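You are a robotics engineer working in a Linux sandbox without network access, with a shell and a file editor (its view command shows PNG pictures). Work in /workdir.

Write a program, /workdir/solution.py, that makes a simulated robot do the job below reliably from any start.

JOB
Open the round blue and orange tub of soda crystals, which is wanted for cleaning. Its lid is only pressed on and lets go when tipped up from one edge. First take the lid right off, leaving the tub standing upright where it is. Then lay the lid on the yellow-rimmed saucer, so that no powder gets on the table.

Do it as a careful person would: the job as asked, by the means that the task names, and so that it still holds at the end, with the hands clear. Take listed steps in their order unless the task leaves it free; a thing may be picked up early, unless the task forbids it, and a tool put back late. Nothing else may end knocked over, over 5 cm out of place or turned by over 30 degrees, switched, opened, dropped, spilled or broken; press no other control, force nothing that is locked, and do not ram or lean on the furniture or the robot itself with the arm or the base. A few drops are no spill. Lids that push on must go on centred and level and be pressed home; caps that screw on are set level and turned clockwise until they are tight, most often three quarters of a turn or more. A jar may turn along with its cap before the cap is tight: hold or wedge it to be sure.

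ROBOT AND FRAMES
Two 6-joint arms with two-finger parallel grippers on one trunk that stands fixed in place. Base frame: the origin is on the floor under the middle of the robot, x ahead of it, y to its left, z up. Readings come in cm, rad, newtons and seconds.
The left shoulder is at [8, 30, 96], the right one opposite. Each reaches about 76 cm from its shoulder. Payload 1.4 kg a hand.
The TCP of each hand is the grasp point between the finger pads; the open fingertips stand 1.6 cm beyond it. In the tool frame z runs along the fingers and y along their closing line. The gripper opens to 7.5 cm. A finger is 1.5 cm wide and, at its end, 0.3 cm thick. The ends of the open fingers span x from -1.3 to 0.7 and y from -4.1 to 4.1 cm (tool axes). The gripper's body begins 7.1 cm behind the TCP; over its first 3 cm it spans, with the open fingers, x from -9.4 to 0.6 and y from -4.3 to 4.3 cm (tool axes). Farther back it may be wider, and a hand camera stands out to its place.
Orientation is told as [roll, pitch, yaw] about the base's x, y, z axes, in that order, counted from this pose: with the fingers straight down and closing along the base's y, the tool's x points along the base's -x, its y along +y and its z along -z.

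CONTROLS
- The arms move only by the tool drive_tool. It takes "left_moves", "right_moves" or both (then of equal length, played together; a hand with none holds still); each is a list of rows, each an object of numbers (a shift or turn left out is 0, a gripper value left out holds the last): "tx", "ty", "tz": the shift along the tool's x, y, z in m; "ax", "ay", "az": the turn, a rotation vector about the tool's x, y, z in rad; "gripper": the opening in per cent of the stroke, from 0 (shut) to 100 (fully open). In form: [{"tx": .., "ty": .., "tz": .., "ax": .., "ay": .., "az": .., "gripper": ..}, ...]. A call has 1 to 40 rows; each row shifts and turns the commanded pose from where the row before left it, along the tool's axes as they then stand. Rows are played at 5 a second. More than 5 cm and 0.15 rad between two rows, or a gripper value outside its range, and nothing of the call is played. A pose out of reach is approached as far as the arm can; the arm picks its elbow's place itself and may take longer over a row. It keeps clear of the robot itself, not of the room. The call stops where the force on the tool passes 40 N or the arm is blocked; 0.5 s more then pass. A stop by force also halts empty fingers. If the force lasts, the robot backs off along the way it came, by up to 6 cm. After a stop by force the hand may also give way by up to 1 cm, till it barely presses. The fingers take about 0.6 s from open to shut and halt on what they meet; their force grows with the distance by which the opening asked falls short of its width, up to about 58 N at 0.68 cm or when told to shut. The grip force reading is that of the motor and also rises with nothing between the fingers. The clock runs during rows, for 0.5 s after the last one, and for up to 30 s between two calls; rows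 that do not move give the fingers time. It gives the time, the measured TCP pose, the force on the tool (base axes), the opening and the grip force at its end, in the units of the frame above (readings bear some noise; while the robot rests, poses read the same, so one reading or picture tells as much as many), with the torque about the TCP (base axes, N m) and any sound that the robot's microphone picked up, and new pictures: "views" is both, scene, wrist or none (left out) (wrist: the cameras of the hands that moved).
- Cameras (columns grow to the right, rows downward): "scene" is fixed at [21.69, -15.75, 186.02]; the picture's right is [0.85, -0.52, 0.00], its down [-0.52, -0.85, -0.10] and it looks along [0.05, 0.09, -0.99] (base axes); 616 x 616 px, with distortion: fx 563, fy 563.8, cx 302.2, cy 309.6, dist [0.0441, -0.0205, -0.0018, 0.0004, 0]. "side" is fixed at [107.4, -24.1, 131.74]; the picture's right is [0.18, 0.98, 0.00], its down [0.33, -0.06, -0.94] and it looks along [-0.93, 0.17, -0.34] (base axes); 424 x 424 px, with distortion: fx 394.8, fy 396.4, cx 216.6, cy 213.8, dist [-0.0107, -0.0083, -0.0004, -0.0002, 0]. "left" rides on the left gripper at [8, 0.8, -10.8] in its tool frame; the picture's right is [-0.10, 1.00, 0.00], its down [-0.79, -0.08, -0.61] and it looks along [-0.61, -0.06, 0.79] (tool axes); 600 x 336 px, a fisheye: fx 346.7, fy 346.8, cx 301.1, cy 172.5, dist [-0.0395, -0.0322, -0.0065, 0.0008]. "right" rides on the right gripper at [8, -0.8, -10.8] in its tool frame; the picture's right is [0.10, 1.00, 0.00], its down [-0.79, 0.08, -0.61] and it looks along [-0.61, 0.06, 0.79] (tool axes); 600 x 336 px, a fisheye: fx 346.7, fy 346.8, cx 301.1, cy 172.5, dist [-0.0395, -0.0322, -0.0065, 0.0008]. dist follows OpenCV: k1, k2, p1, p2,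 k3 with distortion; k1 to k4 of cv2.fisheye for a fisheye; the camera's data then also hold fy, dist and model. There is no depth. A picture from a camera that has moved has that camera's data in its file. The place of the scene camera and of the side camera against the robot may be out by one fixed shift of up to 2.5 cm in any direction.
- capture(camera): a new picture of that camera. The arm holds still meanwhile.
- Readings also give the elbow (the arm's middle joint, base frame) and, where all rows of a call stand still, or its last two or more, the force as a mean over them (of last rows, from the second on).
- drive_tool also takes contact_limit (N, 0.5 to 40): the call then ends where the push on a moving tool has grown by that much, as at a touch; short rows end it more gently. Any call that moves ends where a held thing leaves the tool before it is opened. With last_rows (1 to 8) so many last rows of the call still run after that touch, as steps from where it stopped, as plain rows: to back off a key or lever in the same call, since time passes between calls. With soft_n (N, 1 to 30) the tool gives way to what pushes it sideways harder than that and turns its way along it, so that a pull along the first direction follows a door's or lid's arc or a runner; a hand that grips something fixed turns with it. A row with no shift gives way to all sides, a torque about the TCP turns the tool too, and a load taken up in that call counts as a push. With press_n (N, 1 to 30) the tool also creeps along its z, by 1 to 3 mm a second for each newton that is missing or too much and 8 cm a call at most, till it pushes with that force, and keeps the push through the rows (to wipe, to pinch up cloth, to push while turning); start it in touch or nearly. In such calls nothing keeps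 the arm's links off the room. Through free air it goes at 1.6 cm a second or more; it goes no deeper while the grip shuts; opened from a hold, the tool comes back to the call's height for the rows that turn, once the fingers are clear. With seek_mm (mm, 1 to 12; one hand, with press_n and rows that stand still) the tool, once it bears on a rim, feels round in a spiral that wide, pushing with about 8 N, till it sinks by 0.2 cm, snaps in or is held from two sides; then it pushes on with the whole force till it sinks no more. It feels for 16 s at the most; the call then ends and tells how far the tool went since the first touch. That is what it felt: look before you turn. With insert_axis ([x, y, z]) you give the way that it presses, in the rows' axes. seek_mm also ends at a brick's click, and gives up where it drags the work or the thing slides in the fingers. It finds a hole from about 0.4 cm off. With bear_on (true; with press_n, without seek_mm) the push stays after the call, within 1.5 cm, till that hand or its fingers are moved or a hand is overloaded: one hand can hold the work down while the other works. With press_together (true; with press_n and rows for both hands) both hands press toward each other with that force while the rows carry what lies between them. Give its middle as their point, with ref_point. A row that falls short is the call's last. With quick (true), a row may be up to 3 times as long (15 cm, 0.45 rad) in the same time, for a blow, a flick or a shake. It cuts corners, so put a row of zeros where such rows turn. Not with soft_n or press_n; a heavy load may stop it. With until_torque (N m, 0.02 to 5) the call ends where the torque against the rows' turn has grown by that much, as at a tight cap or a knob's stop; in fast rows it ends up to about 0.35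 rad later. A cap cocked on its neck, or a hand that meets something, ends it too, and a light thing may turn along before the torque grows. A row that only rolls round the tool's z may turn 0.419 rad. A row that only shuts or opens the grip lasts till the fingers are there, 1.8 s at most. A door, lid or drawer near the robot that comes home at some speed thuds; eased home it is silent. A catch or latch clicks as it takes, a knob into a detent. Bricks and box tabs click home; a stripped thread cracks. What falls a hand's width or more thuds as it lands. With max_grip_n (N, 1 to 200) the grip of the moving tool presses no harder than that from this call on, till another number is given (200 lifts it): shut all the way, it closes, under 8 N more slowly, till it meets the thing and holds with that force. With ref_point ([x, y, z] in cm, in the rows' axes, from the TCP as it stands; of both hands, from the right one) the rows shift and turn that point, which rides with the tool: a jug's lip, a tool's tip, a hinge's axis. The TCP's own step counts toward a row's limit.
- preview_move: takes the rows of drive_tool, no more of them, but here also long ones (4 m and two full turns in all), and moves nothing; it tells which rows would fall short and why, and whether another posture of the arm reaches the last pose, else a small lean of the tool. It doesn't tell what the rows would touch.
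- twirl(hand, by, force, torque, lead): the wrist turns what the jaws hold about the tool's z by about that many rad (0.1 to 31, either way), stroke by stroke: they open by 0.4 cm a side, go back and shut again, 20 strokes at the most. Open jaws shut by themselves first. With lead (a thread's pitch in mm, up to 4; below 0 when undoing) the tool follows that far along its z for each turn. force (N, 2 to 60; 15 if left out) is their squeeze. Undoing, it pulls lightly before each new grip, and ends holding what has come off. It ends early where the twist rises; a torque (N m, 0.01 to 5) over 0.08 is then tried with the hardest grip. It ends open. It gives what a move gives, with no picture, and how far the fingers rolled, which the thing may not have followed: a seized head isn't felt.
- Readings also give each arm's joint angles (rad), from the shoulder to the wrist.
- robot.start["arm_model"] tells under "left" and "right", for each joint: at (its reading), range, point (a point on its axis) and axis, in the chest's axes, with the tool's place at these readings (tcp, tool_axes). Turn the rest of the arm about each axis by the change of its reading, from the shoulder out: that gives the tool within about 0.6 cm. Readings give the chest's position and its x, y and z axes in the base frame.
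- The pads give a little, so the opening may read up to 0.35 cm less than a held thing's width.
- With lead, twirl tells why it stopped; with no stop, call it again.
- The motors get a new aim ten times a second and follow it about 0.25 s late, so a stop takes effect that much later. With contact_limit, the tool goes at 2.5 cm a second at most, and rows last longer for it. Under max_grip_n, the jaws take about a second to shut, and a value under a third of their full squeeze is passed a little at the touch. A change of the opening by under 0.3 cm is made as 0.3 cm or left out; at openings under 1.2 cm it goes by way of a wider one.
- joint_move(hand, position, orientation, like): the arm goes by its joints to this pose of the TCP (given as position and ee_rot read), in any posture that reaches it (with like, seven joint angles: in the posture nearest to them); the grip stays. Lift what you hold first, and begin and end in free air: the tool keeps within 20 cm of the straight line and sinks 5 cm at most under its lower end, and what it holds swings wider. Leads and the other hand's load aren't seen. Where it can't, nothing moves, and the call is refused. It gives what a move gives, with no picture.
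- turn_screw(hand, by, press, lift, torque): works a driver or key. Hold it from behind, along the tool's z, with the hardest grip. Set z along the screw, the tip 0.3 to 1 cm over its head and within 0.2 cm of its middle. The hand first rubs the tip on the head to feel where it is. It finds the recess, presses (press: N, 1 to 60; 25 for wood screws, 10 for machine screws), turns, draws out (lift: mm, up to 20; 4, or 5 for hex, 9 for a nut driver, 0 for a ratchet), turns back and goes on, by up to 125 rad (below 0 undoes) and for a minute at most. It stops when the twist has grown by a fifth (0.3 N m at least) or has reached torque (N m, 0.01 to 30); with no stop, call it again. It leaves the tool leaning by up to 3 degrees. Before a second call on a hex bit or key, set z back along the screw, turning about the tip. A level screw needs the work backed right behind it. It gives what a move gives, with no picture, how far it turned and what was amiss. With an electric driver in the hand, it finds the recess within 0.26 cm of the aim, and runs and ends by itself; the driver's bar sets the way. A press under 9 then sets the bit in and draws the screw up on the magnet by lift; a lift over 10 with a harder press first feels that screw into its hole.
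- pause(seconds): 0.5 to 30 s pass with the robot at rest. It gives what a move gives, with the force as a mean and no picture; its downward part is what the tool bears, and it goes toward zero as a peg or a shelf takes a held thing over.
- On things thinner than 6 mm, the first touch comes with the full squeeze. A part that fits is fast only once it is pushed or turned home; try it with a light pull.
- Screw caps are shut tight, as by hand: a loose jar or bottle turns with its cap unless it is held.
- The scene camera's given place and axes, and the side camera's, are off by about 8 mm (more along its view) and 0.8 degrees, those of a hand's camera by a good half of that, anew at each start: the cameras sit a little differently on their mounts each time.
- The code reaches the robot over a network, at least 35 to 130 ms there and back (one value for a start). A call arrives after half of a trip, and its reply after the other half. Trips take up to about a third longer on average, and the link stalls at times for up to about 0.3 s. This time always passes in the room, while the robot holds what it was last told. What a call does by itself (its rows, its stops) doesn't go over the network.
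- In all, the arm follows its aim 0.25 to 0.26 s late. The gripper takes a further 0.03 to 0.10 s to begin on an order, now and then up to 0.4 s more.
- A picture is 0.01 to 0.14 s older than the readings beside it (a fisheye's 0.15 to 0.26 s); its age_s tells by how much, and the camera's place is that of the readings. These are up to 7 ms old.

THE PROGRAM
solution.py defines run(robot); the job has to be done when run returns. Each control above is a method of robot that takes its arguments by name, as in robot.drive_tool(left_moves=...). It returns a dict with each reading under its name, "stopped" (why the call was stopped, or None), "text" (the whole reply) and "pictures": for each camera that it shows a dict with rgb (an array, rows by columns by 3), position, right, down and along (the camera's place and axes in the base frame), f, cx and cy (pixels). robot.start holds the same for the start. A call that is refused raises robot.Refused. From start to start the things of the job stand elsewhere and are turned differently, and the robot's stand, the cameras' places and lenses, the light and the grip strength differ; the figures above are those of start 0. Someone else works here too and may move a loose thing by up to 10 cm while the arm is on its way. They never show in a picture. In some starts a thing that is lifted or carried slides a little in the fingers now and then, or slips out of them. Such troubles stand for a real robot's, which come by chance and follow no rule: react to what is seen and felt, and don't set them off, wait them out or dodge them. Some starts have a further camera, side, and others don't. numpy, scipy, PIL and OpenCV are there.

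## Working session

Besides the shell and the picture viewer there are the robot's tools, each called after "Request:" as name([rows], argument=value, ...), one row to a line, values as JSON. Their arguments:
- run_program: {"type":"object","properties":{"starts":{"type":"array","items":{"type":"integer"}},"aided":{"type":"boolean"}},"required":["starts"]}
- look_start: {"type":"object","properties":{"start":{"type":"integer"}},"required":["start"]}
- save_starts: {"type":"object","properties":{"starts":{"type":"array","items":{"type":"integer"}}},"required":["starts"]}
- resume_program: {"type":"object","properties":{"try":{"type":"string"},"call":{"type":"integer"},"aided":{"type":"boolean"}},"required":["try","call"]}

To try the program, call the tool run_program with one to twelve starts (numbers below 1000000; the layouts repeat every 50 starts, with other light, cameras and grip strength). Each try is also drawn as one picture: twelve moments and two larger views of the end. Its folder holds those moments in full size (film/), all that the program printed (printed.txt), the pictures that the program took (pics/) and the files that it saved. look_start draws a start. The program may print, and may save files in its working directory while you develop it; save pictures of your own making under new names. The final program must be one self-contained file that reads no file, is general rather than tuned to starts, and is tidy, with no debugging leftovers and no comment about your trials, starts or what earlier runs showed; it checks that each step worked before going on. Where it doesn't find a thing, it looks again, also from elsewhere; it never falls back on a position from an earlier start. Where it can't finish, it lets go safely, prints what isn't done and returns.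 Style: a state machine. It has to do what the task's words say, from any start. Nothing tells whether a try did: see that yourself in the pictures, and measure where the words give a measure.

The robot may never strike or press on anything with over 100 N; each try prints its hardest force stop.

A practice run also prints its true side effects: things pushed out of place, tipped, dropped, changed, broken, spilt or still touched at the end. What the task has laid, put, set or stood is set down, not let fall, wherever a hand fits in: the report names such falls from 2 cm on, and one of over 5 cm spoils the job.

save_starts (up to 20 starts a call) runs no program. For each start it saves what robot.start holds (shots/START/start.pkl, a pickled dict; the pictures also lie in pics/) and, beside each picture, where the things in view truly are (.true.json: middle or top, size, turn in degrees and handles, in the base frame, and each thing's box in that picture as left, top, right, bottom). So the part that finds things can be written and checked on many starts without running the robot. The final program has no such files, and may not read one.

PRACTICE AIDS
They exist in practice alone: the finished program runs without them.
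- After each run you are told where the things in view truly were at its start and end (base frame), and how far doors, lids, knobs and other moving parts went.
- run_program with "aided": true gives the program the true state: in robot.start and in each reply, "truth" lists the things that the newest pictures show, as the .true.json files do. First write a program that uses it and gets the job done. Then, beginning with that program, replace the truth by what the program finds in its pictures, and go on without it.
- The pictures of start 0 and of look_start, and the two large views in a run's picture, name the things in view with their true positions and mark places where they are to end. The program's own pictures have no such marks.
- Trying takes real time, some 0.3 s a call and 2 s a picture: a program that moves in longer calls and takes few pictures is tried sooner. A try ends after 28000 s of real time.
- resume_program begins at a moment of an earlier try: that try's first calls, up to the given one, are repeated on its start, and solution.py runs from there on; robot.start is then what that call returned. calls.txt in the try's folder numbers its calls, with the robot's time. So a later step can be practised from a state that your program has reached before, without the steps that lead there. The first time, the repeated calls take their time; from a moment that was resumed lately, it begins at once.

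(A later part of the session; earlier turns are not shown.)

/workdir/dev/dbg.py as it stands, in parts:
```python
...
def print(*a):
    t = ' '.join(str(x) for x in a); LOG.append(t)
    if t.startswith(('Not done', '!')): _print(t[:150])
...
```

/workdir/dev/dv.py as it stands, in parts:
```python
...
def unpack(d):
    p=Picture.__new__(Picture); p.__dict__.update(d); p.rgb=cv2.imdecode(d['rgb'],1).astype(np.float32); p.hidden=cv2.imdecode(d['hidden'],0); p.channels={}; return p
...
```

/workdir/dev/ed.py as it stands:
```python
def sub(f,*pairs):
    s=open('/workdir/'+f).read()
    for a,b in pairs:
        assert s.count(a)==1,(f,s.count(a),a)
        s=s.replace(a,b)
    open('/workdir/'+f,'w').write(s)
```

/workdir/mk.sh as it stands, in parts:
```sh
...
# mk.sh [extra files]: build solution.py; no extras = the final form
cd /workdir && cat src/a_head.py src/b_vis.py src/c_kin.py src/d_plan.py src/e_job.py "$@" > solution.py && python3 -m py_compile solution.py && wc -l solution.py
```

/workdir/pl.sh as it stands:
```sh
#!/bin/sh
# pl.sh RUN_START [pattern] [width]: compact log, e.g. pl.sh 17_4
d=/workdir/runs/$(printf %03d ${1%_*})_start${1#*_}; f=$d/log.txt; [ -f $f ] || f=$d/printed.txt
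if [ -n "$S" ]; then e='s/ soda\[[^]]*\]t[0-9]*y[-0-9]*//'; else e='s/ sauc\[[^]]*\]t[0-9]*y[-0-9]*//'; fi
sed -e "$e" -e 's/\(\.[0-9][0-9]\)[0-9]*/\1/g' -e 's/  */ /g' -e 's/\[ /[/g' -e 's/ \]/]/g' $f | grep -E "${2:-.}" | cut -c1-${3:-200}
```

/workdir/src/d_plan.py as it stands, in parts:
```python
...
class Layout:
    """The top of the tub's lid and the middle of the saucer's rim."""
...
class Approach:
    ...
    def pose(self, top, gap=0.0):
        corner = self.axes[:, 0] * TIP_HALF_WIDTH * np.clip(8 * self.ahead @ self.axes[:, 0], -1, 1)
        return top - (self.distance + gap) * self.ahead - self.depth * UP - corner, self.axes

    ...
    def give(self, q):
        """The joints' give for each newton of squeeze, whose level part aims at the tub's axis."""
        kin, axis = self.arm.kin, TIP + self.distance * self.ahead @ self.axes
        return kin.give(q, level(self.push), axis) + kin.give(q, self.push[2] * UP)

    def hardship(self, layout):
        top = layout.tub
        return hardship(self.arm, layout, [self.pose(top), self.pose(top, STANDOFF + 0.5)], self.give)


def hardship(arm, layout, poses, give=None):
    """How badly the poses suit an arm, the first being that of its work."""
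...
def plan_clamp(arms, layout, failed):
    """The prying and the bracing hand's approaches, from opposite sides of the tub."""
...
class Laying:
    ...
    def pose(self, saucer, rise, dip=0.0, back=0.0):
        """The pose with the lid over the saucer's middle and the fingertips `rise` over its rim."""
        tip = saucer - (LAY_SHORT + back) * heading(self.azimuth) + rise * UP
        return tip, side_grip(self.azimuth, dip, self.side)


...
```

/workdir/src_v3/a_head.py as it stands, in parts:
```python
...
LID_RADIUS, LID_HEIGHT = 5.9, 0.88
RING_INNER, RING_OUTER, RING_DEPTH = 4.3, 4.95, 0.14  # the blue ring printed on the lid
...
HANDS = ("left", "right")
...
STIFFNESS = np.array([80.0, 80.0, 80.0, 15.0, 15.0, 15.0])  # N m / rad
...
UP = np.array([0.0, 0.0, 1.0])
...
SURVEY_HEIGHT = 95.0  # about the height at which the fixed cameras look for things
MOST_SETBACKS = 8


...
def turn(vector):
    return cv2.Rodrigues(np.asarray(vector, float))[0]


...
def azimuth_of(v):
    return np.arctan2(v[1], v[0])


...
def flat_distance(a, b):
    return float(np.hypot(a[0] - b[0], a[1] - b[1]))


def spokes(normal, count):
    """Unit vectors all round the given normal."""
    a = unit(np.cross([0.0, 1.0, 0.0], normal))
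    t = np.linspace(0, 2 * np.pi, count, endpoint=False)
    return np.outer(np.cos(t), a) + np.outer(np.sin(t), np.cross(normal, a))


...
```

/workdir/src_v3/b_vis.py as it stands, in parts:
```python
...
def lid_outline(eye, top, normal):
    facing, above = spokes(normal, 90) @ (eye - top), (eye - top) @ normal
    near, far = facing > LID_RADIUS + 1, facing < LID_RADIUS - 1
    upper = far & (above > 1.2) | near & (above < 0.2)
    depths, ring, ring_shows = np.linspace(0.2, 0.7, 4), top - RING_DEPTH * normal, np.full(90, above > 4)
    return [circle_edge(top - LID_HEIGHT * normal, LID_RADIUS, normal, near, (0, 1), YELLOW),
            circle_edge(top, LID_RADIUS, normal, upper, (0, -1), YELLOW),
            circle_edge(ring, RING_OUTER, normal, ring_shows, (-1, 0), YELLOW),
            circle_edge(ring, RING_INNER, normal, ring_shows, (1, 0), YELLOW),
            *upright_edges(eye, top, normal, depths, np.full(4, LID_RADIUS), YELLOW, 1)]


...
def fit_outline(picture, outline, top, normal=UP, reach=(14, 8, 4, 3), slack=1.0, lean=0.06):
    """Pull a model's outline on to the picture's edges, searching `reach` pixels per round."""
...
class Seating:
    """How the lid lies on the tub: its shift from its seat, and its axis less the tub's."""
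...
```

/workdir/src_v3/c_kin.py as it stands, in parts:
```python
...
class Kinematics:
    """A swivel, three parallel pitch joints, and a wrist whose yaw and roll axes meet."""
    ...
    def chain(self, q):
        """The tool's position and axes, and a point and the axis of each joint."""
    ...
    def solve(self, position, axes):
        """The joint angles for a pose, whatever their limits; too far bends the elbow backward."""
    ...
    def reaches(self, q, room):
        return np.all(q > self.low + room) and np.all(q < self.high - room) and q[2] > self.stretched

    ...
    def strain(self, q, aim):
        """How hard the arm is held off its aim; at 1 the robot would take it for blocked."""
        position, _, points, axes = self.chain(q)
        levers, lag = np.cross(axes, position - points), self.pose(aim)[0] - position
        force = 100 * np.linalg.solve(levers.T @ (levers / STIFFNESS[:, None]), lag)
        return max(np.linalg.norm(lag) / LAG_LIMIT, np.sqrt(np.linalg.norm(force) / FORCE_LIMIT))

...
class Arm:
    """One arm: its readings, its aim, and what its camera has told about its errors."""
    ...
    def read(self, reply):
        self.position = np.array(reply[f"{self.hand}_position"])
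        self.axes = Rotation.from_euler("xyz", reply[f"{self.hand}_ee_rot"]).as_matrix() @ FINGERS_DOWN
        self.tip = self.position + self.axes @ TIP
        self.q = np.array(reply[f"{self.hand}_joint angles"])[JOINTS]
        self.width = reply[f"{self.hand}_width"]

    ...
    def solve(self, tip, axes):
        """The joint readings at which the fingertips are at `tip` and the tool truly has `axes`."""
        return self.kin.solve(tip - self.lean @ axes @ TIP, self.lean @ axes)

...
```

View /workdir/v/a.png

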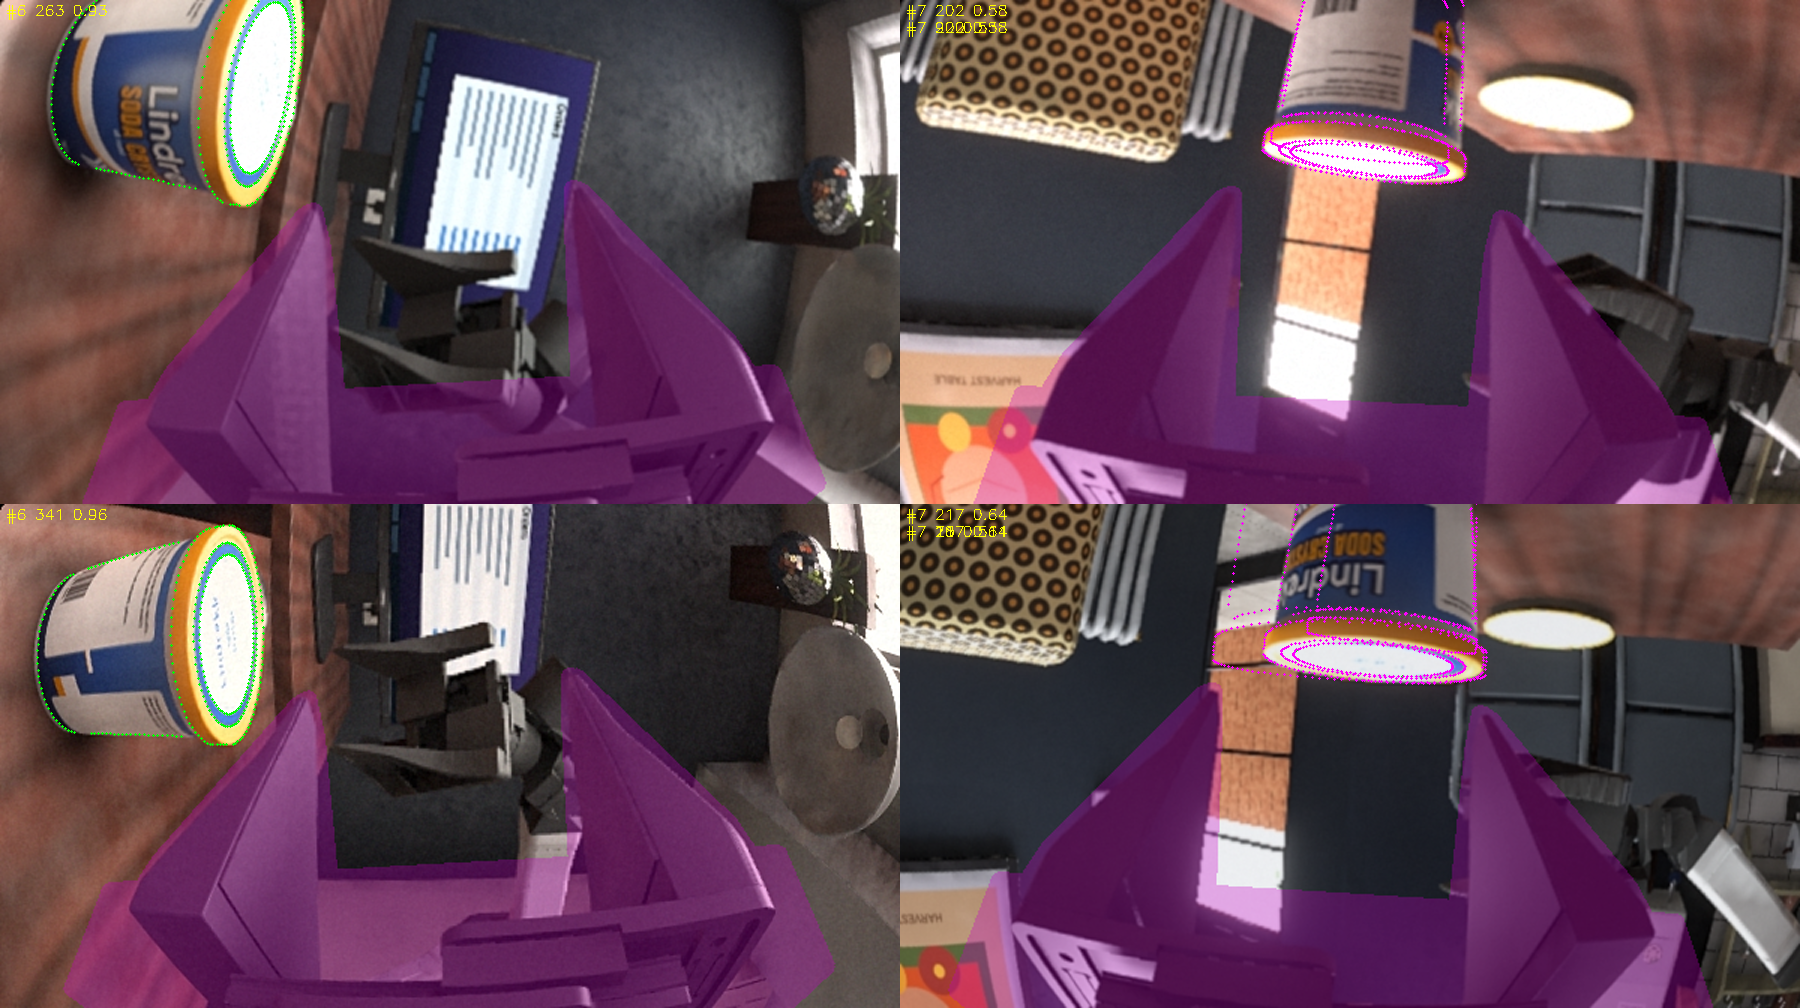

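```bash
cd /workdir && cat > dev/t46.py <<'E'
exec(open('/workdir/dev/dv.py').read())
import re
run=sys.argv[1]; a,b=run.split('_'); d=f'runs/{int(a):03d}_start{b}'
st=pickle.load(open(f'shots/{int(b)%50}/start.pkl','rb')); K={h:Kinematics(st,h) for h in HANDS}
lo,hi=map(int,sys.argv[2:4])
for j in pickle.load(open(d+'/joints.pkl','rb')):
    if not lo<=j['n']<=hi or j['hand']!=(sys.argv[4] if sys.argv[4:] else 'left'): continue
    k=K[j['hand']]; aim=j['path'][-1] if len(j['path']) else j['aim0']; q=j['q']
    def F(q,aim):
        position,_,points,axes=k.chain(q); L=np.cross(axes,position-points); lag=k.pose(aim)[0]-position
        return 100*np.linalg.solve(L.T@(L/STIFFNESS[:,None]),lag),lag
    print(j['n'],'q',q.round(2),'aim-q',(aim-q).round(3),'bend',round(q[2]-k.stretched,2),round(aim[2]-k.stretched,2),'F0',F(j['q0'],aim)[0].round(0),'F',F(q,aim)[0].round(0),'lag',F(q,aim)[1].round(1))
print(K['left'].low,K['left'].high,K['left'].links,K['left'].wrist)
E
python3 dev/t46.py 40_2 16 26; python3 dev/t46.py 40_2 47 54;python3 dev/t46.py 40_2 112 119; python3 dev/t46.py 40_2 147 153; ./pl.sh 40_2 '#(1[89]|2[0-9]) ' 220; sed -n 22,27p runs/040_start2/calls.txt | cut -c1-300
```

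```text
17 q [ 0.58  1.33  0.71 -0.62  0.98 -1.4 ] aim-q [ 0.    0.01 -0.01  0.01  0.    0.  ] bend 0.47 0.47 F0 [ 32. -29.   1.] F [ 4. -3. -0.] lag [ 0.  -0.2 -0.9]
18 q [ 0.59  1.36  0.64 -0.57  0.99 -1.4 ] aim-q [ 0.01  0.02 -0.02  0.01  0.   -0.01] bend 0.4 0.38 F0 [ 30. -27.   1.] F [ 7. -7. -0.] lag [-0.1 -0.4 -0.9]
19 q [ 0.59  1.37  0.62 -0.56  0.99 -1.4 ] aim-q [ 0.02  0.01 -0.    0.01 -0.01 -0.01] bend 0.38 0.38 F0 [ 6. -8. -0.] F [ 1. -4. -1.] lag [-1.3 -1.6 -1.1]
20 q [ 0.6   1.37  0.61 -0.56  0.99 -1.4 ] aim-q [ 0.04  0.01  0.    0.01 -0.03 -0.  ] bend 0.37 0.38 F0 [-3. -3. -1.] F [-5. -1. -1.] lag [-2.3 -2.7 -1.2]
21 q [ 0.6   1.38  0.61 -0.57  0.99 -1.4 ] aim-q [ 0.06  0.01  0.    0.02 -0.05 -0.  ] bend 0.37 0.38 F0 [-11.   2.  -1.] F [-10.   2.  -1.] lag [-3.4 -3.8 -1.4]
22 q [ 0.6   1.38  0.61 -0.57  0.99 -1.41] aim-q [ 0.07  0.01  0.01  0.03 -0.07  0.  ] bend 0.37 0.38 F0 [-18.   6.  -2.] F [-18.   6.  -2.] lag [-4.4 -4.8 -1.5]
23 q [ 0.6   1.37  0.62 -0.58  1.   -1.42] aim-q [ 0.07 -0.02 -0.02 -0.01 -0.07  0.  ] bend 0.38 0.36 F0 [-19.   7.   1.] F [-17.   6.   1.] lag [-4.6 -4.7  2.5]
25 q [ 0.6   1.37  0.63 -0.56  1.02 -1.41] aim-q [ 0.07 -0.01 -0.04 -0.03 -0.1  -0.  ] bend 0.39 0.36 F0 [-17.   6.   1.] F [-32.  17.   1.] lag [-5.  -5.   3.5]
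[-2.58 -1.54  0.03 -1.54  0.03 -2.06] [3.02 2.06 3.05 1.54 3.11 2.06] [ 4.09 +2.j   26.4  -0.j    6.  +24.5j  -0.   +7.39j] [ -4.4   -0.   -16.63]
47 q [ 0.58  1.35  0.66 -0.58  0.97 -1.4 ] aim-q [ 0.01  0.02 -0.01  0.    0.01  0.  ] bend 0.42 0.41 F0 [ 32. -28.   1.] F [ 5. -4. -0.] lag [-0.1 -0.3 -1. ]
48 q [ 0.59  1.41  0.55 -0.53  0.98 -1.41] aim-q [ 0.01  0.02 -0.01  0.01  0.01 -0.  ] bend 0.31 0.29 F0 [ 34. -30.   1.] F [ 5. -5. -0.] lag [-0.1 -0.3 -0.8]
49 q [ 0.59  1.41  0.54 -0.52  0.98 -1.41] aim-q [ 0.02  0.02 -0.01 -0.   -0.01 -0.  ] bend 0.3 0.29 F0 [ 3. -6. -0.] F [ 1. -4. -1.] lag [-1.2 -1.5 -0.9]
50 q [ 0.59  1.42  0.53 -0.52  0.98 -1.4 ] aim-q [ 0.04  0.01  0.    0.   -0.03 -0.  ] bend 0.29 0.29 F0 [-3. -3. -1.] F [-4. -2. -1.] lag [-2.3 -2.7 -1. ]
51 q [ 0.6   1.42  0.52 -0.51  0.98 -1.4 ] aim-q [ 0.06  0.01  0.01  0.   -0.05 -0.  ] bend 0.28 0.29 F0 [-10.   1.  -1.] F [-12.   3.  -1.] lag [-3.5 -3.8 -1.1]
52 q [ 0.6   1.43  0.51 -0.51  0.98 -1.41] aim-q [ 0.07  0.    0.02  0.   -0.06  0.01] bend 0.27 0.29 F0 [-21.   9.  -2.] F [-23.  10.  -2.] lag [-4.6 -4.8 -1.2]
53 q [ 0.6   1.42  0.52 -0.5   1.   -1.42] aim-q [ 0.08 -0.03 -0.01 -0.06 -0.08 -0.  ] bend 0.28 0.27 F0 [-29.  16.   1.] F [-42.  26.   1.] lag [-5.3 -5.   4.1]
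54 q [ 0.59  1.42  0.52 -0.5   1.   -1.42] aim-q [ 0. -0.  0.  0.  0.  0.] bend 0.28 0.28 F0 [0. 0. 0.] F [ 0. -0.  0.] lag [-0.1 -0.1 -0. ]
[-2.58 -1.54  0.03 -1.54  0.03 -2.06] [3.02 2.06 3.05 1.54 3.11 2.06] [ 4.09 +2.j   26.4  -0.j    6.  +24.5j  -0.   +7.39j] [ -4.4   -0.   -16.63]
112 q [ 0.63  1.38  0.66 -0.64  1.2  -1.52] aim-q [-0.   -0.01 -0.01 -0.01 -0.01  0.  ] bend 0.42 0.41 F0 [ 0. -1.  2.] F [ 1. -1.  2.] lag [-0.2 -0.1  2. ]
113 q [ 0.63  1.38  0.66 -0.65  1.2  -1.52] aim-q [-0.   -0.01 -0.02 -0.01  0.    0.  ] bend 0.42 0.4 F0 [ 1. -1.  2.] F [ 4. -3.  2.] lag [-0.1  0.1  2.3]
114 q [ 0.64  1.38  0.65 -0.65  1.2  -1.52] aim-q [ 0.01 -0.02 -0.01 -0.01 -0.02  0.  ] bend 0.41 0.4 F0 [ 2. -4.  2.] F [-0. -2.  2.] lag [-1.  -1.1  2.1]
115 q [ 0.64  1.38  0.65 -0.64  1.2  -1.52] aim-q [ 0.03 -0.01 -0.01 -0.01 -0.04  0.  ] bend 0.41 0.4 F0 [-5. -0.  1.] F [-7.  1.  1.] lag [-2.1 -2.3  1.7]
116 q [ 0.64  1.38  0.65 -0.64  1.2  -1.52] aim-q [ 0.05 -0.02 -0.01 -0.   -0.06  0.  ] bend 0.41 0.4 F0 [-16.   6.   0.] F [-16.   7.  -0.] lag [-3.2 -3.5  1.5]
117 q [ 0.64  1.38  0.65 -0.65  1.2  -1.52] aim-q [ 0.05 -0.04 -0.03 -0.04 -0.06 -0.  ] bend 0.41 0.39 F0 [-34.  22.   1.] F [-31.  19.   1.] lag [-3.5 -3.3  5.2]
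119 q [ 0.64  1.38  0.66 -0.63  1.22 -1.51] aim-q [ 0.05 -0.04 -0.04 -0.06 -0.09 -0.01] bend 0.42 0.39 F0 [-31.  19.   1.] F [-53.  35.   1.] lag [-3.8 -3.5  6.1]
[-2.58 -1.54  0.03 -1.54  0.03 -2.06] [3.02 2.06 3.05 1.54 3.11 2.06] [ 4.09 +2.j   26.4  -0.j    6.  +24.5j  -0.   +7.39j] [ -4.4   -0.   -16.63]
147 q [ 0.63  1.42  0.57 -0.6   1.2  -1.52] aim-q [-0.   -0.01  0.01  0.01 -0.01  0.01] bend 0.33 0.34 F0 [-4.  3. -1.] F [-2.  2. -0.] lag [-0.1 -0.   0.2]
148 q [ 0.63  1.42  0.57 -0.6   1.19 -1.52] aim-q [ 0.01 -0.01  0.01  0.01 -0.03  0.01] bend 0.33 0.34 F0 [-6.  2. -0.] F [-2. -1.  0.] lag [-1.  -1.1  0.2]
149 q [ 0.63  1.42  0.57 -0.6   1.19 -1.52] aim-q [ 0.03 -0.01  0.01  0.01 -0.05  0.01] bend 0.33 0.34 F0 [-9.  2. -1.] F [-11.   4.  -1.] lag [-2.1 -2.4  0. ]
150 q [ 0.64  1.42  0.57 -0.6   1.19 -1.52] aim-q [ 0.05 -0.01  0.01  0.02 -0.07  0.01] bend 0.33 0.34 F0 [-23.  12.  -2.] F [-21.  11.  -2.] lag [-3.2 -3.6 -0.1]
151 q [ 0.64  1.42  0.57 -0.6   1.19 -1.52] aim-q [ 0.05 -0.04 -0.01 -0.02 -0.07  0.  ] bend 0.33 0.33 F0 [-31.  19.   1.] F [-31.  18.   0.] lag [-3.6 -3.5  3.7]
153 q [ 0.63  1.41  0.58 -0.6   1.22 -1.52] aim-q [ 0.05 -0.03 -0.02 -0.02 -0.09  0.01] bend 0.35 0.33 F0 [-31.  18.   0.] F [-40.  25.  -0.] lag [-3.9 -3.9  4. ]
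[-2.58 -1.54  0.03 -1.54  0.03 -2.06] [3.02 2.06 3.05 1.54 3.11 2.06] [ 4.09 +2.j   26.4  -0.j    6.  +24.5j  -0.   +7.39j] [ -4.4   -0.   -16.63]
 #18 t30 | l [66.57 -18.54 99.67] e[0.18 0.46 0.89] w1.26 F[-8 7 1] m0.13 | r [65.33 -26.18 95.85] e[-0.19 -0.43 0.49] w7.51 F[-9 0 -2] m0.13 soda[67.6,-23.2,94.0]t0y-27 lid[67.6,-23.2,99.2]t0y-27
 #19 t30 | l [66.55 -18.67 99.69] e[1.26 1.59 1.03] w1.26 F[-7 7 2] m0.12 | r [65.35 -25.98 95.55] e[0.27 -1.75 0.53] w7.51 F[-6 -3 2] m0.14 soda[67.6,-23.2,94.0]t0y-28 lid[67.6,-23.2,99.2]t0y-28
 #20 t31 | l [66.48 -18.81 99.73] e[2.34 2.68 1.2] w1.26 F[4 2 1] m0.11 | r [65.33 -25.85 95.48] e[0.74 -3.12 0.78] w7.51 F[-7 -4 1] m0.14 soda[67.7,-23.2,94.0]t0y-28 lid[67.7,-23.2,99.2]t0y-28
 #21 t32 | l [66.36 -18.93 99.75] e[3.38 3.76 1.35] w1.26 F[8 2 2] m0.11 | r [65.34 -25.7 95.44] e[1.26 -4.44 1.04] w7.51 F[-7 -6 0] m0.14 soda[67.7,-23.2,94.0]t0y-28 lid[67.7,-23.2,99.2]t0y-28
 #22 t33 | l [66.26 -19.05 99.78] e[4.46 4.8 1.55] w1.26 F[7 4 2] m0.11 | r [65.35 -25.6 95.46] e[1.81 -5.79 1.34] w7.51 F[-2 -11 3] m0.14 soda[67.7,-23.2,94.0]t0y-28 lid[67.7,-23.2,99.2]t0y-28
 #23 t34 | l [66.3 -18.96 100.16] e[4.66 4.71 -2.49] w1.85 F[-6 14 -1] m0.11 soda[67.7,-23.2,94.0]t0y-28 lid[67.7,-23.2,99.2]t0y-28
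 #24 cap left soda[67.7,-23.2,94.0]t0y-28 lid[67.7,-23.2,99.2]t0y-28
 #25 STOP stopped in row 1 (left hand): the arm was blocked (hand on something outside); the commanded pose is now the measured one []
 #25 t36 | l [66.77 -18.6 99.16] e[0.05 0.08 0.03] w3.66 F[-8 6 0] m0.13 soda[67.9,-23.3,94.0]t0y-28 lid[67.9,-23.2,99.2]t0y-28
 #26 cap left soda[67.9,-23.3,94.0]t0y-28 lid[67.9,-23.3,99.2]t0y-28
 #27 t37 | l [66.78 -18.59 99.35] e[0.06 0.09 0.21] w1.26 F[4 -3 1] m0.12 soda[67.9,-23.3,94.0]t0y-28 lid[67.9,-23.3,99.2]t0y-28
 #28 t38 | r [65.6 -26.18 95.34] e[-0.01 -0.04 -0.] w7.51 F[0 0 1] m0.13 soda[67.9,-23.3,94.0]t0y-28 lid[67.9,-23.3,99.2]t0y-28
 #29 t39 | r [65.42 -26.24 95.6] e[-0.15 0.03 0.07] w7.51 F[-7 2 -2] m0.11 soda[67.9,-23.3,94.0]t0y-28 lid[67.9,-23.3,99.2]t0y-28
22 32.9 s drive_tool
23 34.0 s drive_tool
24 34.2 s capture
25 35.8 s drive_tool
26 36.0 s capture
27 37.3 s drive_tool
```

```bash
cd /workdir && cat > dev/t47.py <<'E'
exec(open('dev/dv.py').read()); exec(open('src/d_plan.py').read())
from multiprocessing import Pool
class A: solve=Arm.solve
def qmax(a,lay,pry):
    q=a.arm.solve(*a.pose(lay.tub)); k=a.arm.kin
    for Q in np.arange(4,40,0.5):
        aim=q+Q*a.give(q)+(k.give(q,(min(0.2*Q,5)+0.7)*UP) if pry else 0)
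        if k.strain(q,aim)>1.05 or not k.reaches(aim,-0.02): break
    return Q
def one(i):
    s=pickle.load(open(f'shots/{i}/start.pkl','rb')); t={}
    for f in glob.glob(f'shots/{i}/pics/*.true.json'): t.update({x['name']:np.array(x['centre']) for x in json.load(open(f))['things']})
    arms=[]
    for h in HANDS:
        a=A(); a.hand=h; a.kin=Kinematics(s,h); a.offset=np.zeros(3); a.lean=turn([0,-0.03,0]); arms.append(a)
    tub,sau=t['lid']+.5*UP,t['saucer']+UP; far=max(flat_distance(a.kin.point[0],tub) for a in arms)
    o=f'{i:2d} {tub[:2].round()} far{far:.0f} sau{flat_distance(tub,sau):.0f}'; d=None
    for sh in (0,2,4,6):
        lay=Layout(tub-(sh*d if sh else 0),sau,Seating()); t0=time.time()
        p,b=plan_clamp(arms,lay,[]); d=p.ahead if d is None else d
        o+=f" | {p.arm.hand[0]}{np.degrees(azimuth_of(p.ahead)):4.0f} Q{qmax(p,lay,1):4.1f}/{qmax(b,lay,0):4.1f} c{p.hardship(lay)+b.hardship(lay):4.1f}"
    return far,o+f' {time.time()-t0:.1f}s'
if __name__=='__main__':
    for _,o in sorted(Pool(8).map(one,range(36))): print(o)
E
nproc; OMP_NUM_THREADS=1 python3 dev/t47.py; grep -h "^! Q\|^! .* lid off" runs/03[5-9]*/log.txt runs/040*/log.txt | grep -o "Q[0-9]*[-+]\( Q[0-9]*[-+]\)*" | sort | uniq -c | sort -rn
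```

```text
2
 0 [43. -1.] far48 sau19 | l-102 Q29.0/39.5 c 0.3 | l-102 Q30.0/39.5 c 0.4 | l -95 Q31.0/39.5 c 0.4 | l -95 Q31.5/39.5 c 0.4 6.9s
33 [ 40. -12.] far54 sau23 | l-110 Q24.0/39.5 c 0.3 | l-110 Q24.5/39.5 c 0.3 | l-110 Q25.0/39.5 c 0.3 | l-102 Q26.0/39.5 c 0.3 1.4s
34 [50.  5.] far56 sau17 | l -88 Q27.0/29.5 c 0.3 | l -88 Q28.0/29.0 c 0.3 | l -88 Q29.0/29.0 c 0.3 | l -88 Q29.5/28.5 c 0.4 2.7s
24 [ 38. -17.] far57 sau32 | l-118 Q22.0/39.5 c 0.3 | l -72 Q39.5/39.0 c 0.3 | l-118 Q23.0/39.5 c 0.4 | l-118 Q23.5/39.5 c 0.4 6.7s
22 [ 46. -11.] far57 sau29 | l-110 Q22.0/39.5 c 0.3 | l-110 Q22.5/39.5 c 0.3 | l -58 Q39.5/27.0 c 0.0 | l -58 Q39.5/26.0 c 0.0 6.6s
35 [ 39. -16.] far57 sau32 | l-118 Q22.0/39.5 c 0.0 | l-118 Q22.5/39.5 c 0.0 | l-118 Q23.0/39.5 c 0.1 | l-118 Q23.0/39.5 c 0.2 1.1s
 4 [ 36. -20.] far59 sau18 | l-110 Q21.0/39.5 c 0.3 | l-102 Q22.0/39.5 c 0.3 | l-102 Q22.5/39.5 c 0.3 | l-102 Q23.0/39.5 c 0.3 5.1s
28 [ 44. -16.] far59 sau22 | l-118 Q20.5/39.5 c 0.2 | l-110 Q21.0/39.5 c 0.1 | l-110 Q21.5/39.5 c 0.1 | l-110 Q21.5/39.5 c 0.1 7.5s
30 [ 38. -20.] far59 sau27 | l-110 Q21.5/39.5 c 0.3 | l -65 Q39.5/35.5 c 0.2 | l-102 Q22.0/39.5 c 0.3 | l-102 Q22.5/39.5 c 0.3 5.9s
18 [54. -5.] far59 sau31 | l -88 Q21.5/27.0 c 0.2 | l-102 Q21.5/33.0 c 0.3 | l -80 Q22.0/24.5 c 0.0 | l -80 Q23.0/24.5 c 0.0 5.0s
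 7 [ 51. -11.] far61 sau24 | l -95 Q20.0/33.0 c 0.3 | l -95 Q20.5/33.0 c 0.3 | l -95 Q21.0/32.5 c 0.3 | l -95 Q21.5/32.5 c 0.3 5.8s
16 [ 51. -14.] far63 sau32 | l-102 Q21.0/36.0 c 0.2 | l -95 Q20.0/33.0 c 0.3 | l -95 Q20.5/32.0 c 0.3 | l -95 Q21.0/31.5 c 0.5 5.2s
13 [ 52. -13.] far63 sau25 | l -80 Q21.5/27.5 c 0.5 | l -95 Q20.0/32.5 c 0.3 | l -95 Q20.5/32.5 c 0.3 | l -95 Q21.5/33.0 c 0.3 7.0s
 9 [ 53. -12.] far63 sau23 | l-102 Q20.5/34.0 c 0.4 | l-110 Q19.0/37.5 c 0.3 | l-110 Q19.5/37.5 c 0.4 | l -95 Q22.5/29.5 c 0.5 5.1s
27 [ 54. -11.] far63 sau23 | l -88 Q20.0/28.0 c 0.1 | l -88 Q20.5/27.5 c 0.0 | l -88 Q21.0/27.5 c 0.1 | l -95 Q21.0/30.0 c 0.1 4.4s
23 [56. -9.] far63 sau29 | l -88 Q21.5/26.5 c 0.3 | l -95 Q21.0/28.5 c 0.0 | l -95 Q22.0/28.5 c 0.4 | l -95 Q20.5/28.5 c 0.2 3.6s
 1 [ 48. -18.] far64 sau35 | l -95 Q20.0/36.5 c 0.0 | l -95 Q20.5/36.0 c 0.0 | l-102 Q20.5/39.5 c 0.0 | l-102 Q21.0/39.5 c 0.0 5.5s
15 [ 52. -14.] far64 sau33 | l -95 Q21.0/32.0 c 0.2 | l -95 Q21.5/32.5 c 0.3 | l-102 Q21.5/35.0 c 0.1 | l -95 Q20.5/32.0 c 0.4 6.4s
12 [ 50. -17.] far64 sau33 | l -95 Q19.5/34.5 c 0.0 | l -95 Q20.0/34.0 c 0.0 | l -95 Q20.5/35.0 c 0.0 | l-102 Q20.5/38.0 c 0.1 6.2s
14 [60. -5.] far64 sau30 | l -88 Q20.5/22.5 c 0.1 | l -88 Q19.5/22.0 c 0.2 | l -95 Q19.5/24.5 c 0.2 | l -95 Q20.0/24.5 c 0.2 5.5s
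32 [ 54. -13.] far64 sau30 | l -88 Q26.0/28.5 c 0.3 | l -65 Q39.5/24.5 c 0.2 | l -65 Q39.5/24.0 c 0.3 | l -95 Q20.5/30.5 c 0.3 4.3s
25 [60. -7.] far65 sau22 | l -80 Q20.0/20.5 c 0.7 | l -80 Q19.5/21.5 c 0.6 | l -88 Q19.0/22.5 c 0.4 | l -95 Q19.5/25.0 c 0.5 3.2s
 5 [ 46. -22.] far65 sau42 | l-102 Q22.5/39.5 c 0.0 | l-102 Q23.0/39.5 c 0.0 | l-102 Q21.5/39.5 c 0.0 | l-102 Q22.0/39.5 c 0.0 5.2s
19 [60. -8.] far66 sau29 | l -88 Q20.0/22.5 c 0.4 | l -88 Q20.5/22.5 c 0.5 | l -88 Q20.5/22.0 c 0.5 | l -88 Q19.5/22.0 c 0.4 5.4s
17 [61. -7.] far66 sau28 | l -95 Q21.5/23.5 c 0.5 | l -95 Q22.0/23.5 c 0.6 | l -88 Q23.5/21.0 c 0.5 | l -95 Q22.5/22.5 c 0.3 4.8s
 8 [ 52. -18.] far67 sau42 | l -88 Q21.5/28.5 c 0.3 | l -80 Q22.5/28.0 c 0.1 | l -88 Q20.0/29.5 c 0.0 | l -95 Q20.0/32.0 c 0.0 5.7s
11 [65. -3.] far67 sau28 | l -95 Q20.0/20.5 c 1.3 | l-102 Q19.5/22.5 c 1.4 | l -95 Q17.0/19.5 c 1.4 | l -95 Q17.5/19.0 c 1.4 5.2s
20 [ 55. -17.] far67 sau40 | l -95 Q21.0/29.0 c 0.0 | l -95 Q21.5/29.0 c 0.0 | l -88 Q23.5/27.5 c 0.1 | l -95 Q20.5/28.5 c 0.0 3.7s
10 [ 61. -14.] far71 sau25 | l -88 Q19.5/22.5 c 0.2 | l -88 Q20.0/22.0 c 0.2 | l -95 Q21.0/24.0 c 0.4 | l -95 Q21.5/24.0 c 0.4 3.2s
29 [ 58. -20.] far72 sau31 | l -88 Q20.0/25.0 c 0.3 | l -88 Q19.0/25.0 c 0.2 | l -88 Q19.5/24.5 c 0.2 | l -88 Q20.0/24.5 c 0.2 2.2s
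31 [ 66. -12.] far74 sau34 | l -88 Q18.0/18.5 c 1.3 | l -88 Q18.0/18.5 c 1.2 | l -88 Q18.5/18.5 c 1.2 | l-102 Q15.5/21.5 c 1.4 1.1s
 6 [68. 13.] far75 sau29 | r  92 Q15.0/18.5 c 2.3 | r  92 Q16.0/18.5 c 2.3 | r 107 Q14.0/22.0 c 2.3 | r 107 Q14.5/22.0 c 2.4 4.5s
26 [ 63. -20.] far76 sau32 | l -88 Q18.0/21.0 c 0.6 | l -88 Q18.0/20.5 c 0.5 | l -88 Q18.5/20.5 c 0.6 | l -95 Q19.0/22.5 c 1.1 4.3s
21 [ 72. -11.] far78 sau21 | l -95 Q13.5/17.0 c 3.7 | l -95 Q13.5/17.0 c 3.9 | l -95 Q13.5/16.5 c 4.2 | l-102 Q13.0/17.5 c 3.3 2.8s
 3 [ 69. -21.] far81 sau20 | l -88 Q13.5/17.5 c 5.4 | l -95 Q12.0/18.5 c 4.3 | l -95 Q13.5/18.5 c 3.1 | l -95 Q13.5/18.5 c 2.9 3.1s
 2 [ 68. -23.] far81 sau25 | l -88 Q12.5/18.0 c 5.4 | l -88 Q14.5/18.0 c 3.3 | l -95 Q12.5/19.0 c 3.1 | l -95 Q14.5/19.0 c 2.5 3.0s
     24 Q15+
      7 Q12+
      4 Q10+
      2 Q15- Q21+
      2 Q11+
      1 Q9+
      1 Q8- Q13+
      1 Q8+
      1 Q7+
      1 Q5+
      1 Q15- Q21- Q23+
      1 Q15- Q18+
      1 Q15+ Q21+
      1 Q12- Q18- Q25+
      1 Q12- Q18- Q19+
      1 Q12- Q16+
```

```bash
cd /workdir
cat > dev/t48.py <<'E'
exec(open('/workdir/dev/dv.py').read())
import re
rows=[]
for d in sorted(glob.glob('runs/'+sys.argv[1])):
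    if not os.path.exists(d+'/joints.pkl'): continue
    b=int(d.split('start')[1]); st=pickle.load(open(f'shots/{b%50}/start.pkl','rb')); K={h:Kinematics(st,h) for h in HANDS}
    J=pickle.load(open(d+'/joints.pkl','rb')); log=open(d+'/log.txt').read()
    for m in re.finditer(r'SQUEEZE ([\d.]+).*?\npry\n(.*?)\n(unclamp|recover)',log,re.S):
        seg=m[2]; ns=[(int(a),h,float(w)) for a,h,w in re.findall(r'#(\d+) t\d+ \| ([lr]) .*? w([\d.]+)',seg)]
        stop='STOP' in seg; gaps=[round(float(g),2) for g in re.findall(r'lid_gap (\S+)',seg)]; o=''
        for n,h,w in ns[:3 if stop else -1]:
            j=[j for j in J if j['n']==n][0]; k=K[j['hand']]; aim=j['path'][-1] if len(j['path']) else j['aim0']; q=j['q']
            position,_,points,axes=k.chain(q); L=np.cross(axes,position-points); lag=k.pose(aim)[0]-position
            F=100*np.linalg.solve(L.T@(L/STIFFNESS[:,None]),lag)
            o+=f' | w{w:.1f} F{np.linalg.norm(F):3.0f} lag{np.linalg.norm(lag):4.1f} z{lag[2]:4.1f}'
        print(d[5:].replace('start',''),f'Q{float(m[1]):4.1f} b{q[2]-k.stretched:.2f}',o,'STOP' if stop else '',gaps)
E
python3 dev/t48.py '03[6-9]*'; python3 dev/t48.py '040*'
```

```text
036_1 Q12.0 b1.63  | w1.8 F 11 lag 5.9 z 1.3 | w3.6 F 10 lag 5.9 z 0.9  [1.0]
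036_11 Q12.0 b0.63  | w1.8 F 11 lag 7.1 z 1.5 | w3.6 F 11 lag 7.0 z 1.0  [0.72]
036_8 Q12.0 b1.55  | w1.8 F 10 lag 6.1 z 1.3 | w3.6 F  9 lag 6.0 z 1.1  [0.76]
037_0 Q12.0 b2.29  | w1.8 F 12 lag 5.1 z 1.0 | w3.4 F 12 lag 5.2 z 1.3 | w3.9 F 12 lag 5.2 z 1.2  [-0.4, -0.4]
037_0 Q18.0 b2.28  | w1.8 F 16 lag 7.0 z 1.9 | w3.6 F 17 lag 6.9 z 2.4 | w4.0 F 17 lag 6.9 z 2.6  [0.04, nan]
037_0 Q25.0 b2.27  | w1.8 F 24 lag 9.6 z 2.5 | w4.0 F 25 lag 9.5 z 2.0  [1.04]
037_11 Q12.0 b0.62  | w1.8 F 11 lag 6.8 z 1.1 | w3.6 F 11 lag 7.0 z 0.8  [0.68]
037_2 Q 9.6 b0.39  | w1.8 F 19 lag 6.5 z 0.7 | w3.3 F 27 lag 7.4 z 0.7 STOP [0.16]
037_29 Q12.0 b1.36  | w1.8 F  8 lag 5.8 z 1.7 | w3.6 F  8 lag 5.8 z 1.6  [0.64]
037_3 Q 7.2 b0.28  | w1.8 F 26 lag 5.7 z 1.2 | w3.3 F 35 lag 5.9 z 0.9  [0.72]
037_8 Q12.0 b1.55  | w1.8 F 10 lag 6.3 z 1.4 | w3.5 F 10 lag 6.5 z 1.9 | w4.0 F 10 lag 6.6 z 2.1  [-0.0, -0.0]
037_8 Q18.0 b1.52  | w1.8 F 16 lag 9.0 z 4.0 | w3.8 F 17 lag 9.1 z 4.1 | w4.3 F 18 lag 9.2 z 4.4  [0.04, -0.0]
037_8 Q19.4 b1.49  | w1.8 F 18 lag10.2 z 2.5 | w4.0 F 18 lag10.1 z 1.7  [1.4]
038_12 Q15.0 b1.75  | w1.8 F 11 lag 7.7 z 3.2 | w3.6 F 11 lag 7.7 z 2.7  [0.86]
038_13 Q15.0 b1.88  | w1.8 F 11 lag 7.0 z 3.1 | w3.7 F 11 lag 6.9 z 2.7  [1.04]
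038_15 Q15.0 b1.74  | w1.8 F 12 lag 7.7 z 2.6 | w3.8 F 12 lag 7.6 z 2.3  [0.58]
038_17 Q15.0 b1.01  | w1.8 F 13 lag 7.2 z 1.4 | w3.7 F 13 lag 7.2 z 0.9  [1.12]
038_18 Q15.0 b1.91  | w1.8 F 12 lag 7.4 z 2.6 | w3.5 F 13 lag 7.4 z 2.4  [0.88]
038_20 Q15.0 b1.40  | w1.7 F 11 lag 7.3 z 2.5 | w3.3 F 11 lag 7.5 z 2.9  [0.4]
038_4 Q15.0 b1.94  | w1.8 F 13 lag 7.6 z 3.1 | w3.7 F 13 lag 7.6 z 3.2 | w4.3 F 13 lag 7.7 z 3.4  [0.04, 0.04]
038_4 Q21.0 b1.92  | w1.8 F 21 lag10.3 z 4.2 | w3.7 F 22 lag10.4 z 4.5 | w4.2 F 23 lag10.5 z 4.8  [0.04, 0.04]
038_4 Q23.1 b1.90  | w1.8 F 26 lag11.5 z 5.1 | w4.0 F 25 lag11.2 z 4.3  [1.44]
038_5 Q15.0 b1.61  | w1.8 F 12 lag 7.6 z 2.3 | w3.4 F 12 lag 7.7 z 2.8 | w4.0 F 12 lag 7.9 z 3.1  [0.04, -0.0]
038_5 Q21.0 b1.57  | w1.8 F 17 lag10.4 z 3.1 | w3.7 F 17 lag10.4 z 2.6  [1.62]
038_7 Q15.0 b1.83  | w1.8 F 13 lag 7.9 z 3.3 | w3.6 F 13 lag 7.8 z 2.8  [1.0]
038_9 Q15.0 b1.53  | w1.8 F 12 lag 7.3 z 1.9 | w3.6 F 12 lag 7.3 z 1.5  [0.86]
039_66 Q15.0 b1.57  | w1.8 F 13 lag 7.8 z 2.1 | w3.5 F 13 lag 7.9 z 2.5 | w4.0 F 13 lag 7.8 z 2.7  [0.04, 0.04]
039_66 Q21.0 b1.54  | w1.8 F 17 lag10.3 z 2.9 | w4.1 F 17 lag10.2 z 2.2  [1.48]
039_69 Q15.0 b1.61  | w1.8 F 14 lag 8.3 z 2.3 | w3.5 F 14 lag 8.1 z 1.9  [0.86]
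039_72 Q15.0 b1.61  | w1.8 F 17 lag 3.1 z 2.0 | w3.8 F 18 lag 2.8 z 1.4  [1.12]
039_73 Q15.0 b1.81  | w1.8 F 11 lag 7.3 z 2.8 | w3.8 F 11 lag 7.2 z 2.1  [1.08]
039_74 Q15.0 b1.83  | w1.8 F 14 lag 7.6 z 1.4 | w3.5 F 14 lag 7.6 z 0.9  [0.84]
039_74 Q21.0 b1.82  | w1.9 F 22 lag10.3 z 2.9 | w3.8 F 22 lag10.2 z 2.0  [1.46]
039_75 Q15.0 b1.67  | w1.8 F 12 lag 7.8 z 2.7 | w3.6 F 12 lag 7.7 z 2.1  [0.82]
039_76 Q15.0 b0.73  | w1.8 F 12 lag 9.1 z 2.8 | w3.4 F 12 lag 9.0 z 2.4  [1.2]
039_77 Q15.0 b1.87  | w1.9 F 12 lag 7.3 z 2.9 | w3.7 F 12 lag 7.6 z 3.5 | w4.2 F 12 lag 7.6 z 3.6  [0.04, 0.32]
039_78 Q15.0 b1.79  | w1.8 F 15 lag 8.0 z 2.1 | w3.7 F 15 lag 7.9 z 1.5  [0.92]
039_80 Q15.0 b1.90  | w1.8 F 12 lag 7.5 z 2.9 | w3.9 F 13 lag 7.4 z 2.1  [1.04]
039_83 Q15.0 b2.11  | w1.8 F 13 lag 6.6 z 2.4 | w3.9 F 13 lag 6.6 z 2.4  [0.48]
039_85 Q15.0 b1.86  | w1.8 F 14 lag 7.7 z 1.9 | w3.6 F 14 lag 7.7 z 1.6  [0.76]
040_11 Q12.5 b1.30  | w1.8 F 16 lag 8.4 z 3.0 | w3.8 F 15 lag 8.2 z 2.8 | w4.3 F 16 lag 8.2 z 2.8  [0.08, 0.08]
040_11 Q15.8 b1.29  | w1.8 F 18 lag 9.6 z 2.8 | w3.8 F 18 lag 9.5 z 2.3  [1.16]
040_2 Q10.0 b0.39  | w1.9 F 18 lag 7.0 z 2.5 | w3.7 F 36 lag 7.9 z 3.5 STOP [0.04]
040_2 Q10.5 b0.28  | w1.8 F 49 lag 8.4 z 4.1 STOP []
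040_2 Q11.6 b0.24  | w1.8 F 67 lag 9.7 z 5.5 STOP []
040_2 Q 7.5 b0.42  | w1.8 F 36 lag 7.1 z 5.2 | w3.7 F 64 lag 8.0 z 6.1 STOP [-0.4]
040_2 Q 7.9 b0.35  | w1.8 F 36 lag 6.2 z 3.7 | w4.2 F 47 lag 6.8 z 4.0 STOP [0.16]
040_21 Q10.0 b0.44  | w1.8 F 30 lag 8.3 z 2.8 | w3.5 F 30 lag 8.4 z 2.8  [0.72]
040_27 Q15.0 b1.84  | w1.8 F 11 lag 7.3 z 2.8 | w3.7 F 12 lag 7.4 z 2.7  [0.56]
040_6 Q12.5 b0.90  | w1.8 F 20 lag 9.3 z 3.0 | w3.5 F 20 lag 9.3 z 2.8  [0.84]
040_66 Q15.0 b1.57  | w1.8 F 13 lag 7.9 z 2.3 | w3.7 F 13 lag 7.8 z 1.7  [1.0]
040_69 Q15.0 b1.67  | w1.8 F 12 lag 7.8 z 2.5 | w3.7 F 12 lag 7.7 z 1.9  [1.12]
040_75 Q15.0 b1.68  | w1.8 F 12 lag 7.8 z 2.7 | w3.5 F 12 lag 7.8 z 2.6  [0.46]
040_8 Q15.0 b1.56  | w1.8 F 11 lag 7.6 z 2.2 | w3.6 F 11 lag 7.7 z 2.6 | w4.0 F 11 lag 7.8 z 2.9  [-0.0, 0.04]
040_8 Q18.4 b1.53  | w1.8 F 14 lag 9.5 z 3.2 | w3.8 F 15 lag 9.5 z 3.3  [0.4]
040_85 Q15.0 b1.86  | w1.8 F 14 lag 7.6 z 2.0 | w3.6 F 14 lag 7.7 z 1.6  [0.8]
040_9 Q15.0 b1.53  | w1.8 F 12 lag 7.5 z 1.8 | w3.6 F 12 lag 7.6 z 2.1  [0.44]
```

```bash
cd /workdir && python3 - <<'E'
exec(open('/workdir/dev/ed.py').read())
sub('src/b_vis.py',
("""    facing, above = spokes(normal, 90) @ (eye - top), (eye - top) @ normal
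    near, far = facing > LID_RADIUS + 1, facing < LID_RADIUS - 1
    upper = far & (above > 1.2) | near & (above < 0.2)
    depths, ring, ring_shows = np.linspace(0.2, 0.7, 4), top - RING_DEPTH * normal, np.full(90, above > 4)
""","""    facing, above = spokes(normal, 90) @ (eye - top), (eye - top) @ normal
    near, far = facing > LID_RADIUS + 1, facing < LID_RADIUS - 1
    upper = far & (above > 1.2) | near & (above < 0.2)
    depths, ring = np.linspace(0.2, 0.7, 4), top - RING_DEPTH * normal
    ring_shows = above > np.maximum(4, RING_SLOPE * np.abs(facing))  # not too foreshortened
"""))
sub('src/a_head.py',("MOST_SETBACKS = 8","MOST_SETBACKS = 8\nRING_SLOPE = 0.45"))
E
cat > dev/t49.py <<'E'
exec(open('/workdir/dev/dv.py').read())
from multiprocessing import Pool
import collections
# refit every stored tub fit with the present outline: shares of right and of wrong fits by kind of view
def one(d):
    global RING_SLOPE
    F=[f for f in pickle.load(open(d+'/fits.pkl','rb')) if f['outline'] in('outline','tub_outline') and not f['kw']]
    G=collections.defaultdict(list); out=[]
    for f in F: G[f['n']].append(f)
    for n,fs in G.items():
        p=unpack(fs[0]['pic']); b=max(fs,key=lambda f:f['fit'][2]); v=p.position-b['fit'][0]; el=np.degrees(np.arcsin(v@b['fit'][1]/np.linalg.norm(v)))
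        if v@b['fit'][1]<3: continue
        for f in [b]+[f for f in fs if np.linalg.norm(f['fit'][0]-b['fit'][0])>1.5]:
            r=[]
            for RING_SLOPE in (0,0.45,0.6):
                x=fit_outline(p,Seating().outline,f['top'],f['normal']); r+=[x.found,x.share,np.linalg.norm(x.top-b['fit'][0])]
            out.append((d[5:],n,f is b,el,*r))
    return out
if __name__=='__main__':
    R=sum(Pool(2).map(one,[d for g in sys.argv[1:] for d in sorted(glob.glob('runs/'+g))]),[]); pickle.dump(R,open('v/t49.pkl','wb'))
    for lo,hi in ((0,17),(17,21),(21,27),(27,90)):
        for k,name in enumerate(('0','.45','.6')):
            A=np.array([r[4+3*k:7+3*k] for r in R if lo<=r[3]<hi]); 
            if not len(A): continue
            ok=A[:,2]<0.8; bad=(A[:,2]>1.5)&(A[:,0]>30)
            print(f'el {lo}-{hi} slope {name}: right n{ok.sum()} share',np.percentile(A[ok,1],[0,5,50]),'found',np.percentile(A[ok,0],[0,50]),f'| wrong n{bad.sum()}',np.sort(A[bad,1])[-5:],A[bad,0].max(initial=0))
E
time OMP_NUM_THREADS=1 python3 dev/t49.py '039*' '040*'
```

```text
el 0-17 slope 0: right n82 share [0.56 0.6  0.83] found [130.  272.5] | wrong n25 [0.63 0.64 0.65 0.68 0.7 ] 137.0
el 0-17 slope .45: right n78 share [0.5  0.7  0.92] found [ 84.  189.5] | wrong n29 [0.65 0.65 0.66 0.68 0.7 ] 150.0
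el 0-17 slope .6: right n78 share [0.51 0.72 0.92] found [ 86.  180.5] | wrong n29 [0.64 0.65 0.67 0.69 0.85] 145.0
el 17-21 slope 0: right n64 share [0.84 0.92 0.96] found [222. 336.] | wrong n0 [] 0.0
el 17-21 slope .45: right n64 share [0.89 0.9  0.96] found [173.  257.5] | wrong n0 [] 0.0
el 17-21 slope .6: right n64 share [0.88 0.89 0.95] found [145. 227.] | wrong n0 [] 0.0
el 21-27 slope 0: right n30 share [0.91 0.91 0.95] found [226.  327.5] | wrong n0 [] 0.0
el 21-27 slope .45: right n30 share [0.9  0.91 0.95] found [207.  287.5] | wrong n0 [] 0.0
el 21-27 slope .6: right n30 share [0.88 0.89 0.94] found [156. 239.] | wrong n0 [] 0.0
real	0m59.264s
user	1m54.221s
sys	0m0.323s
```

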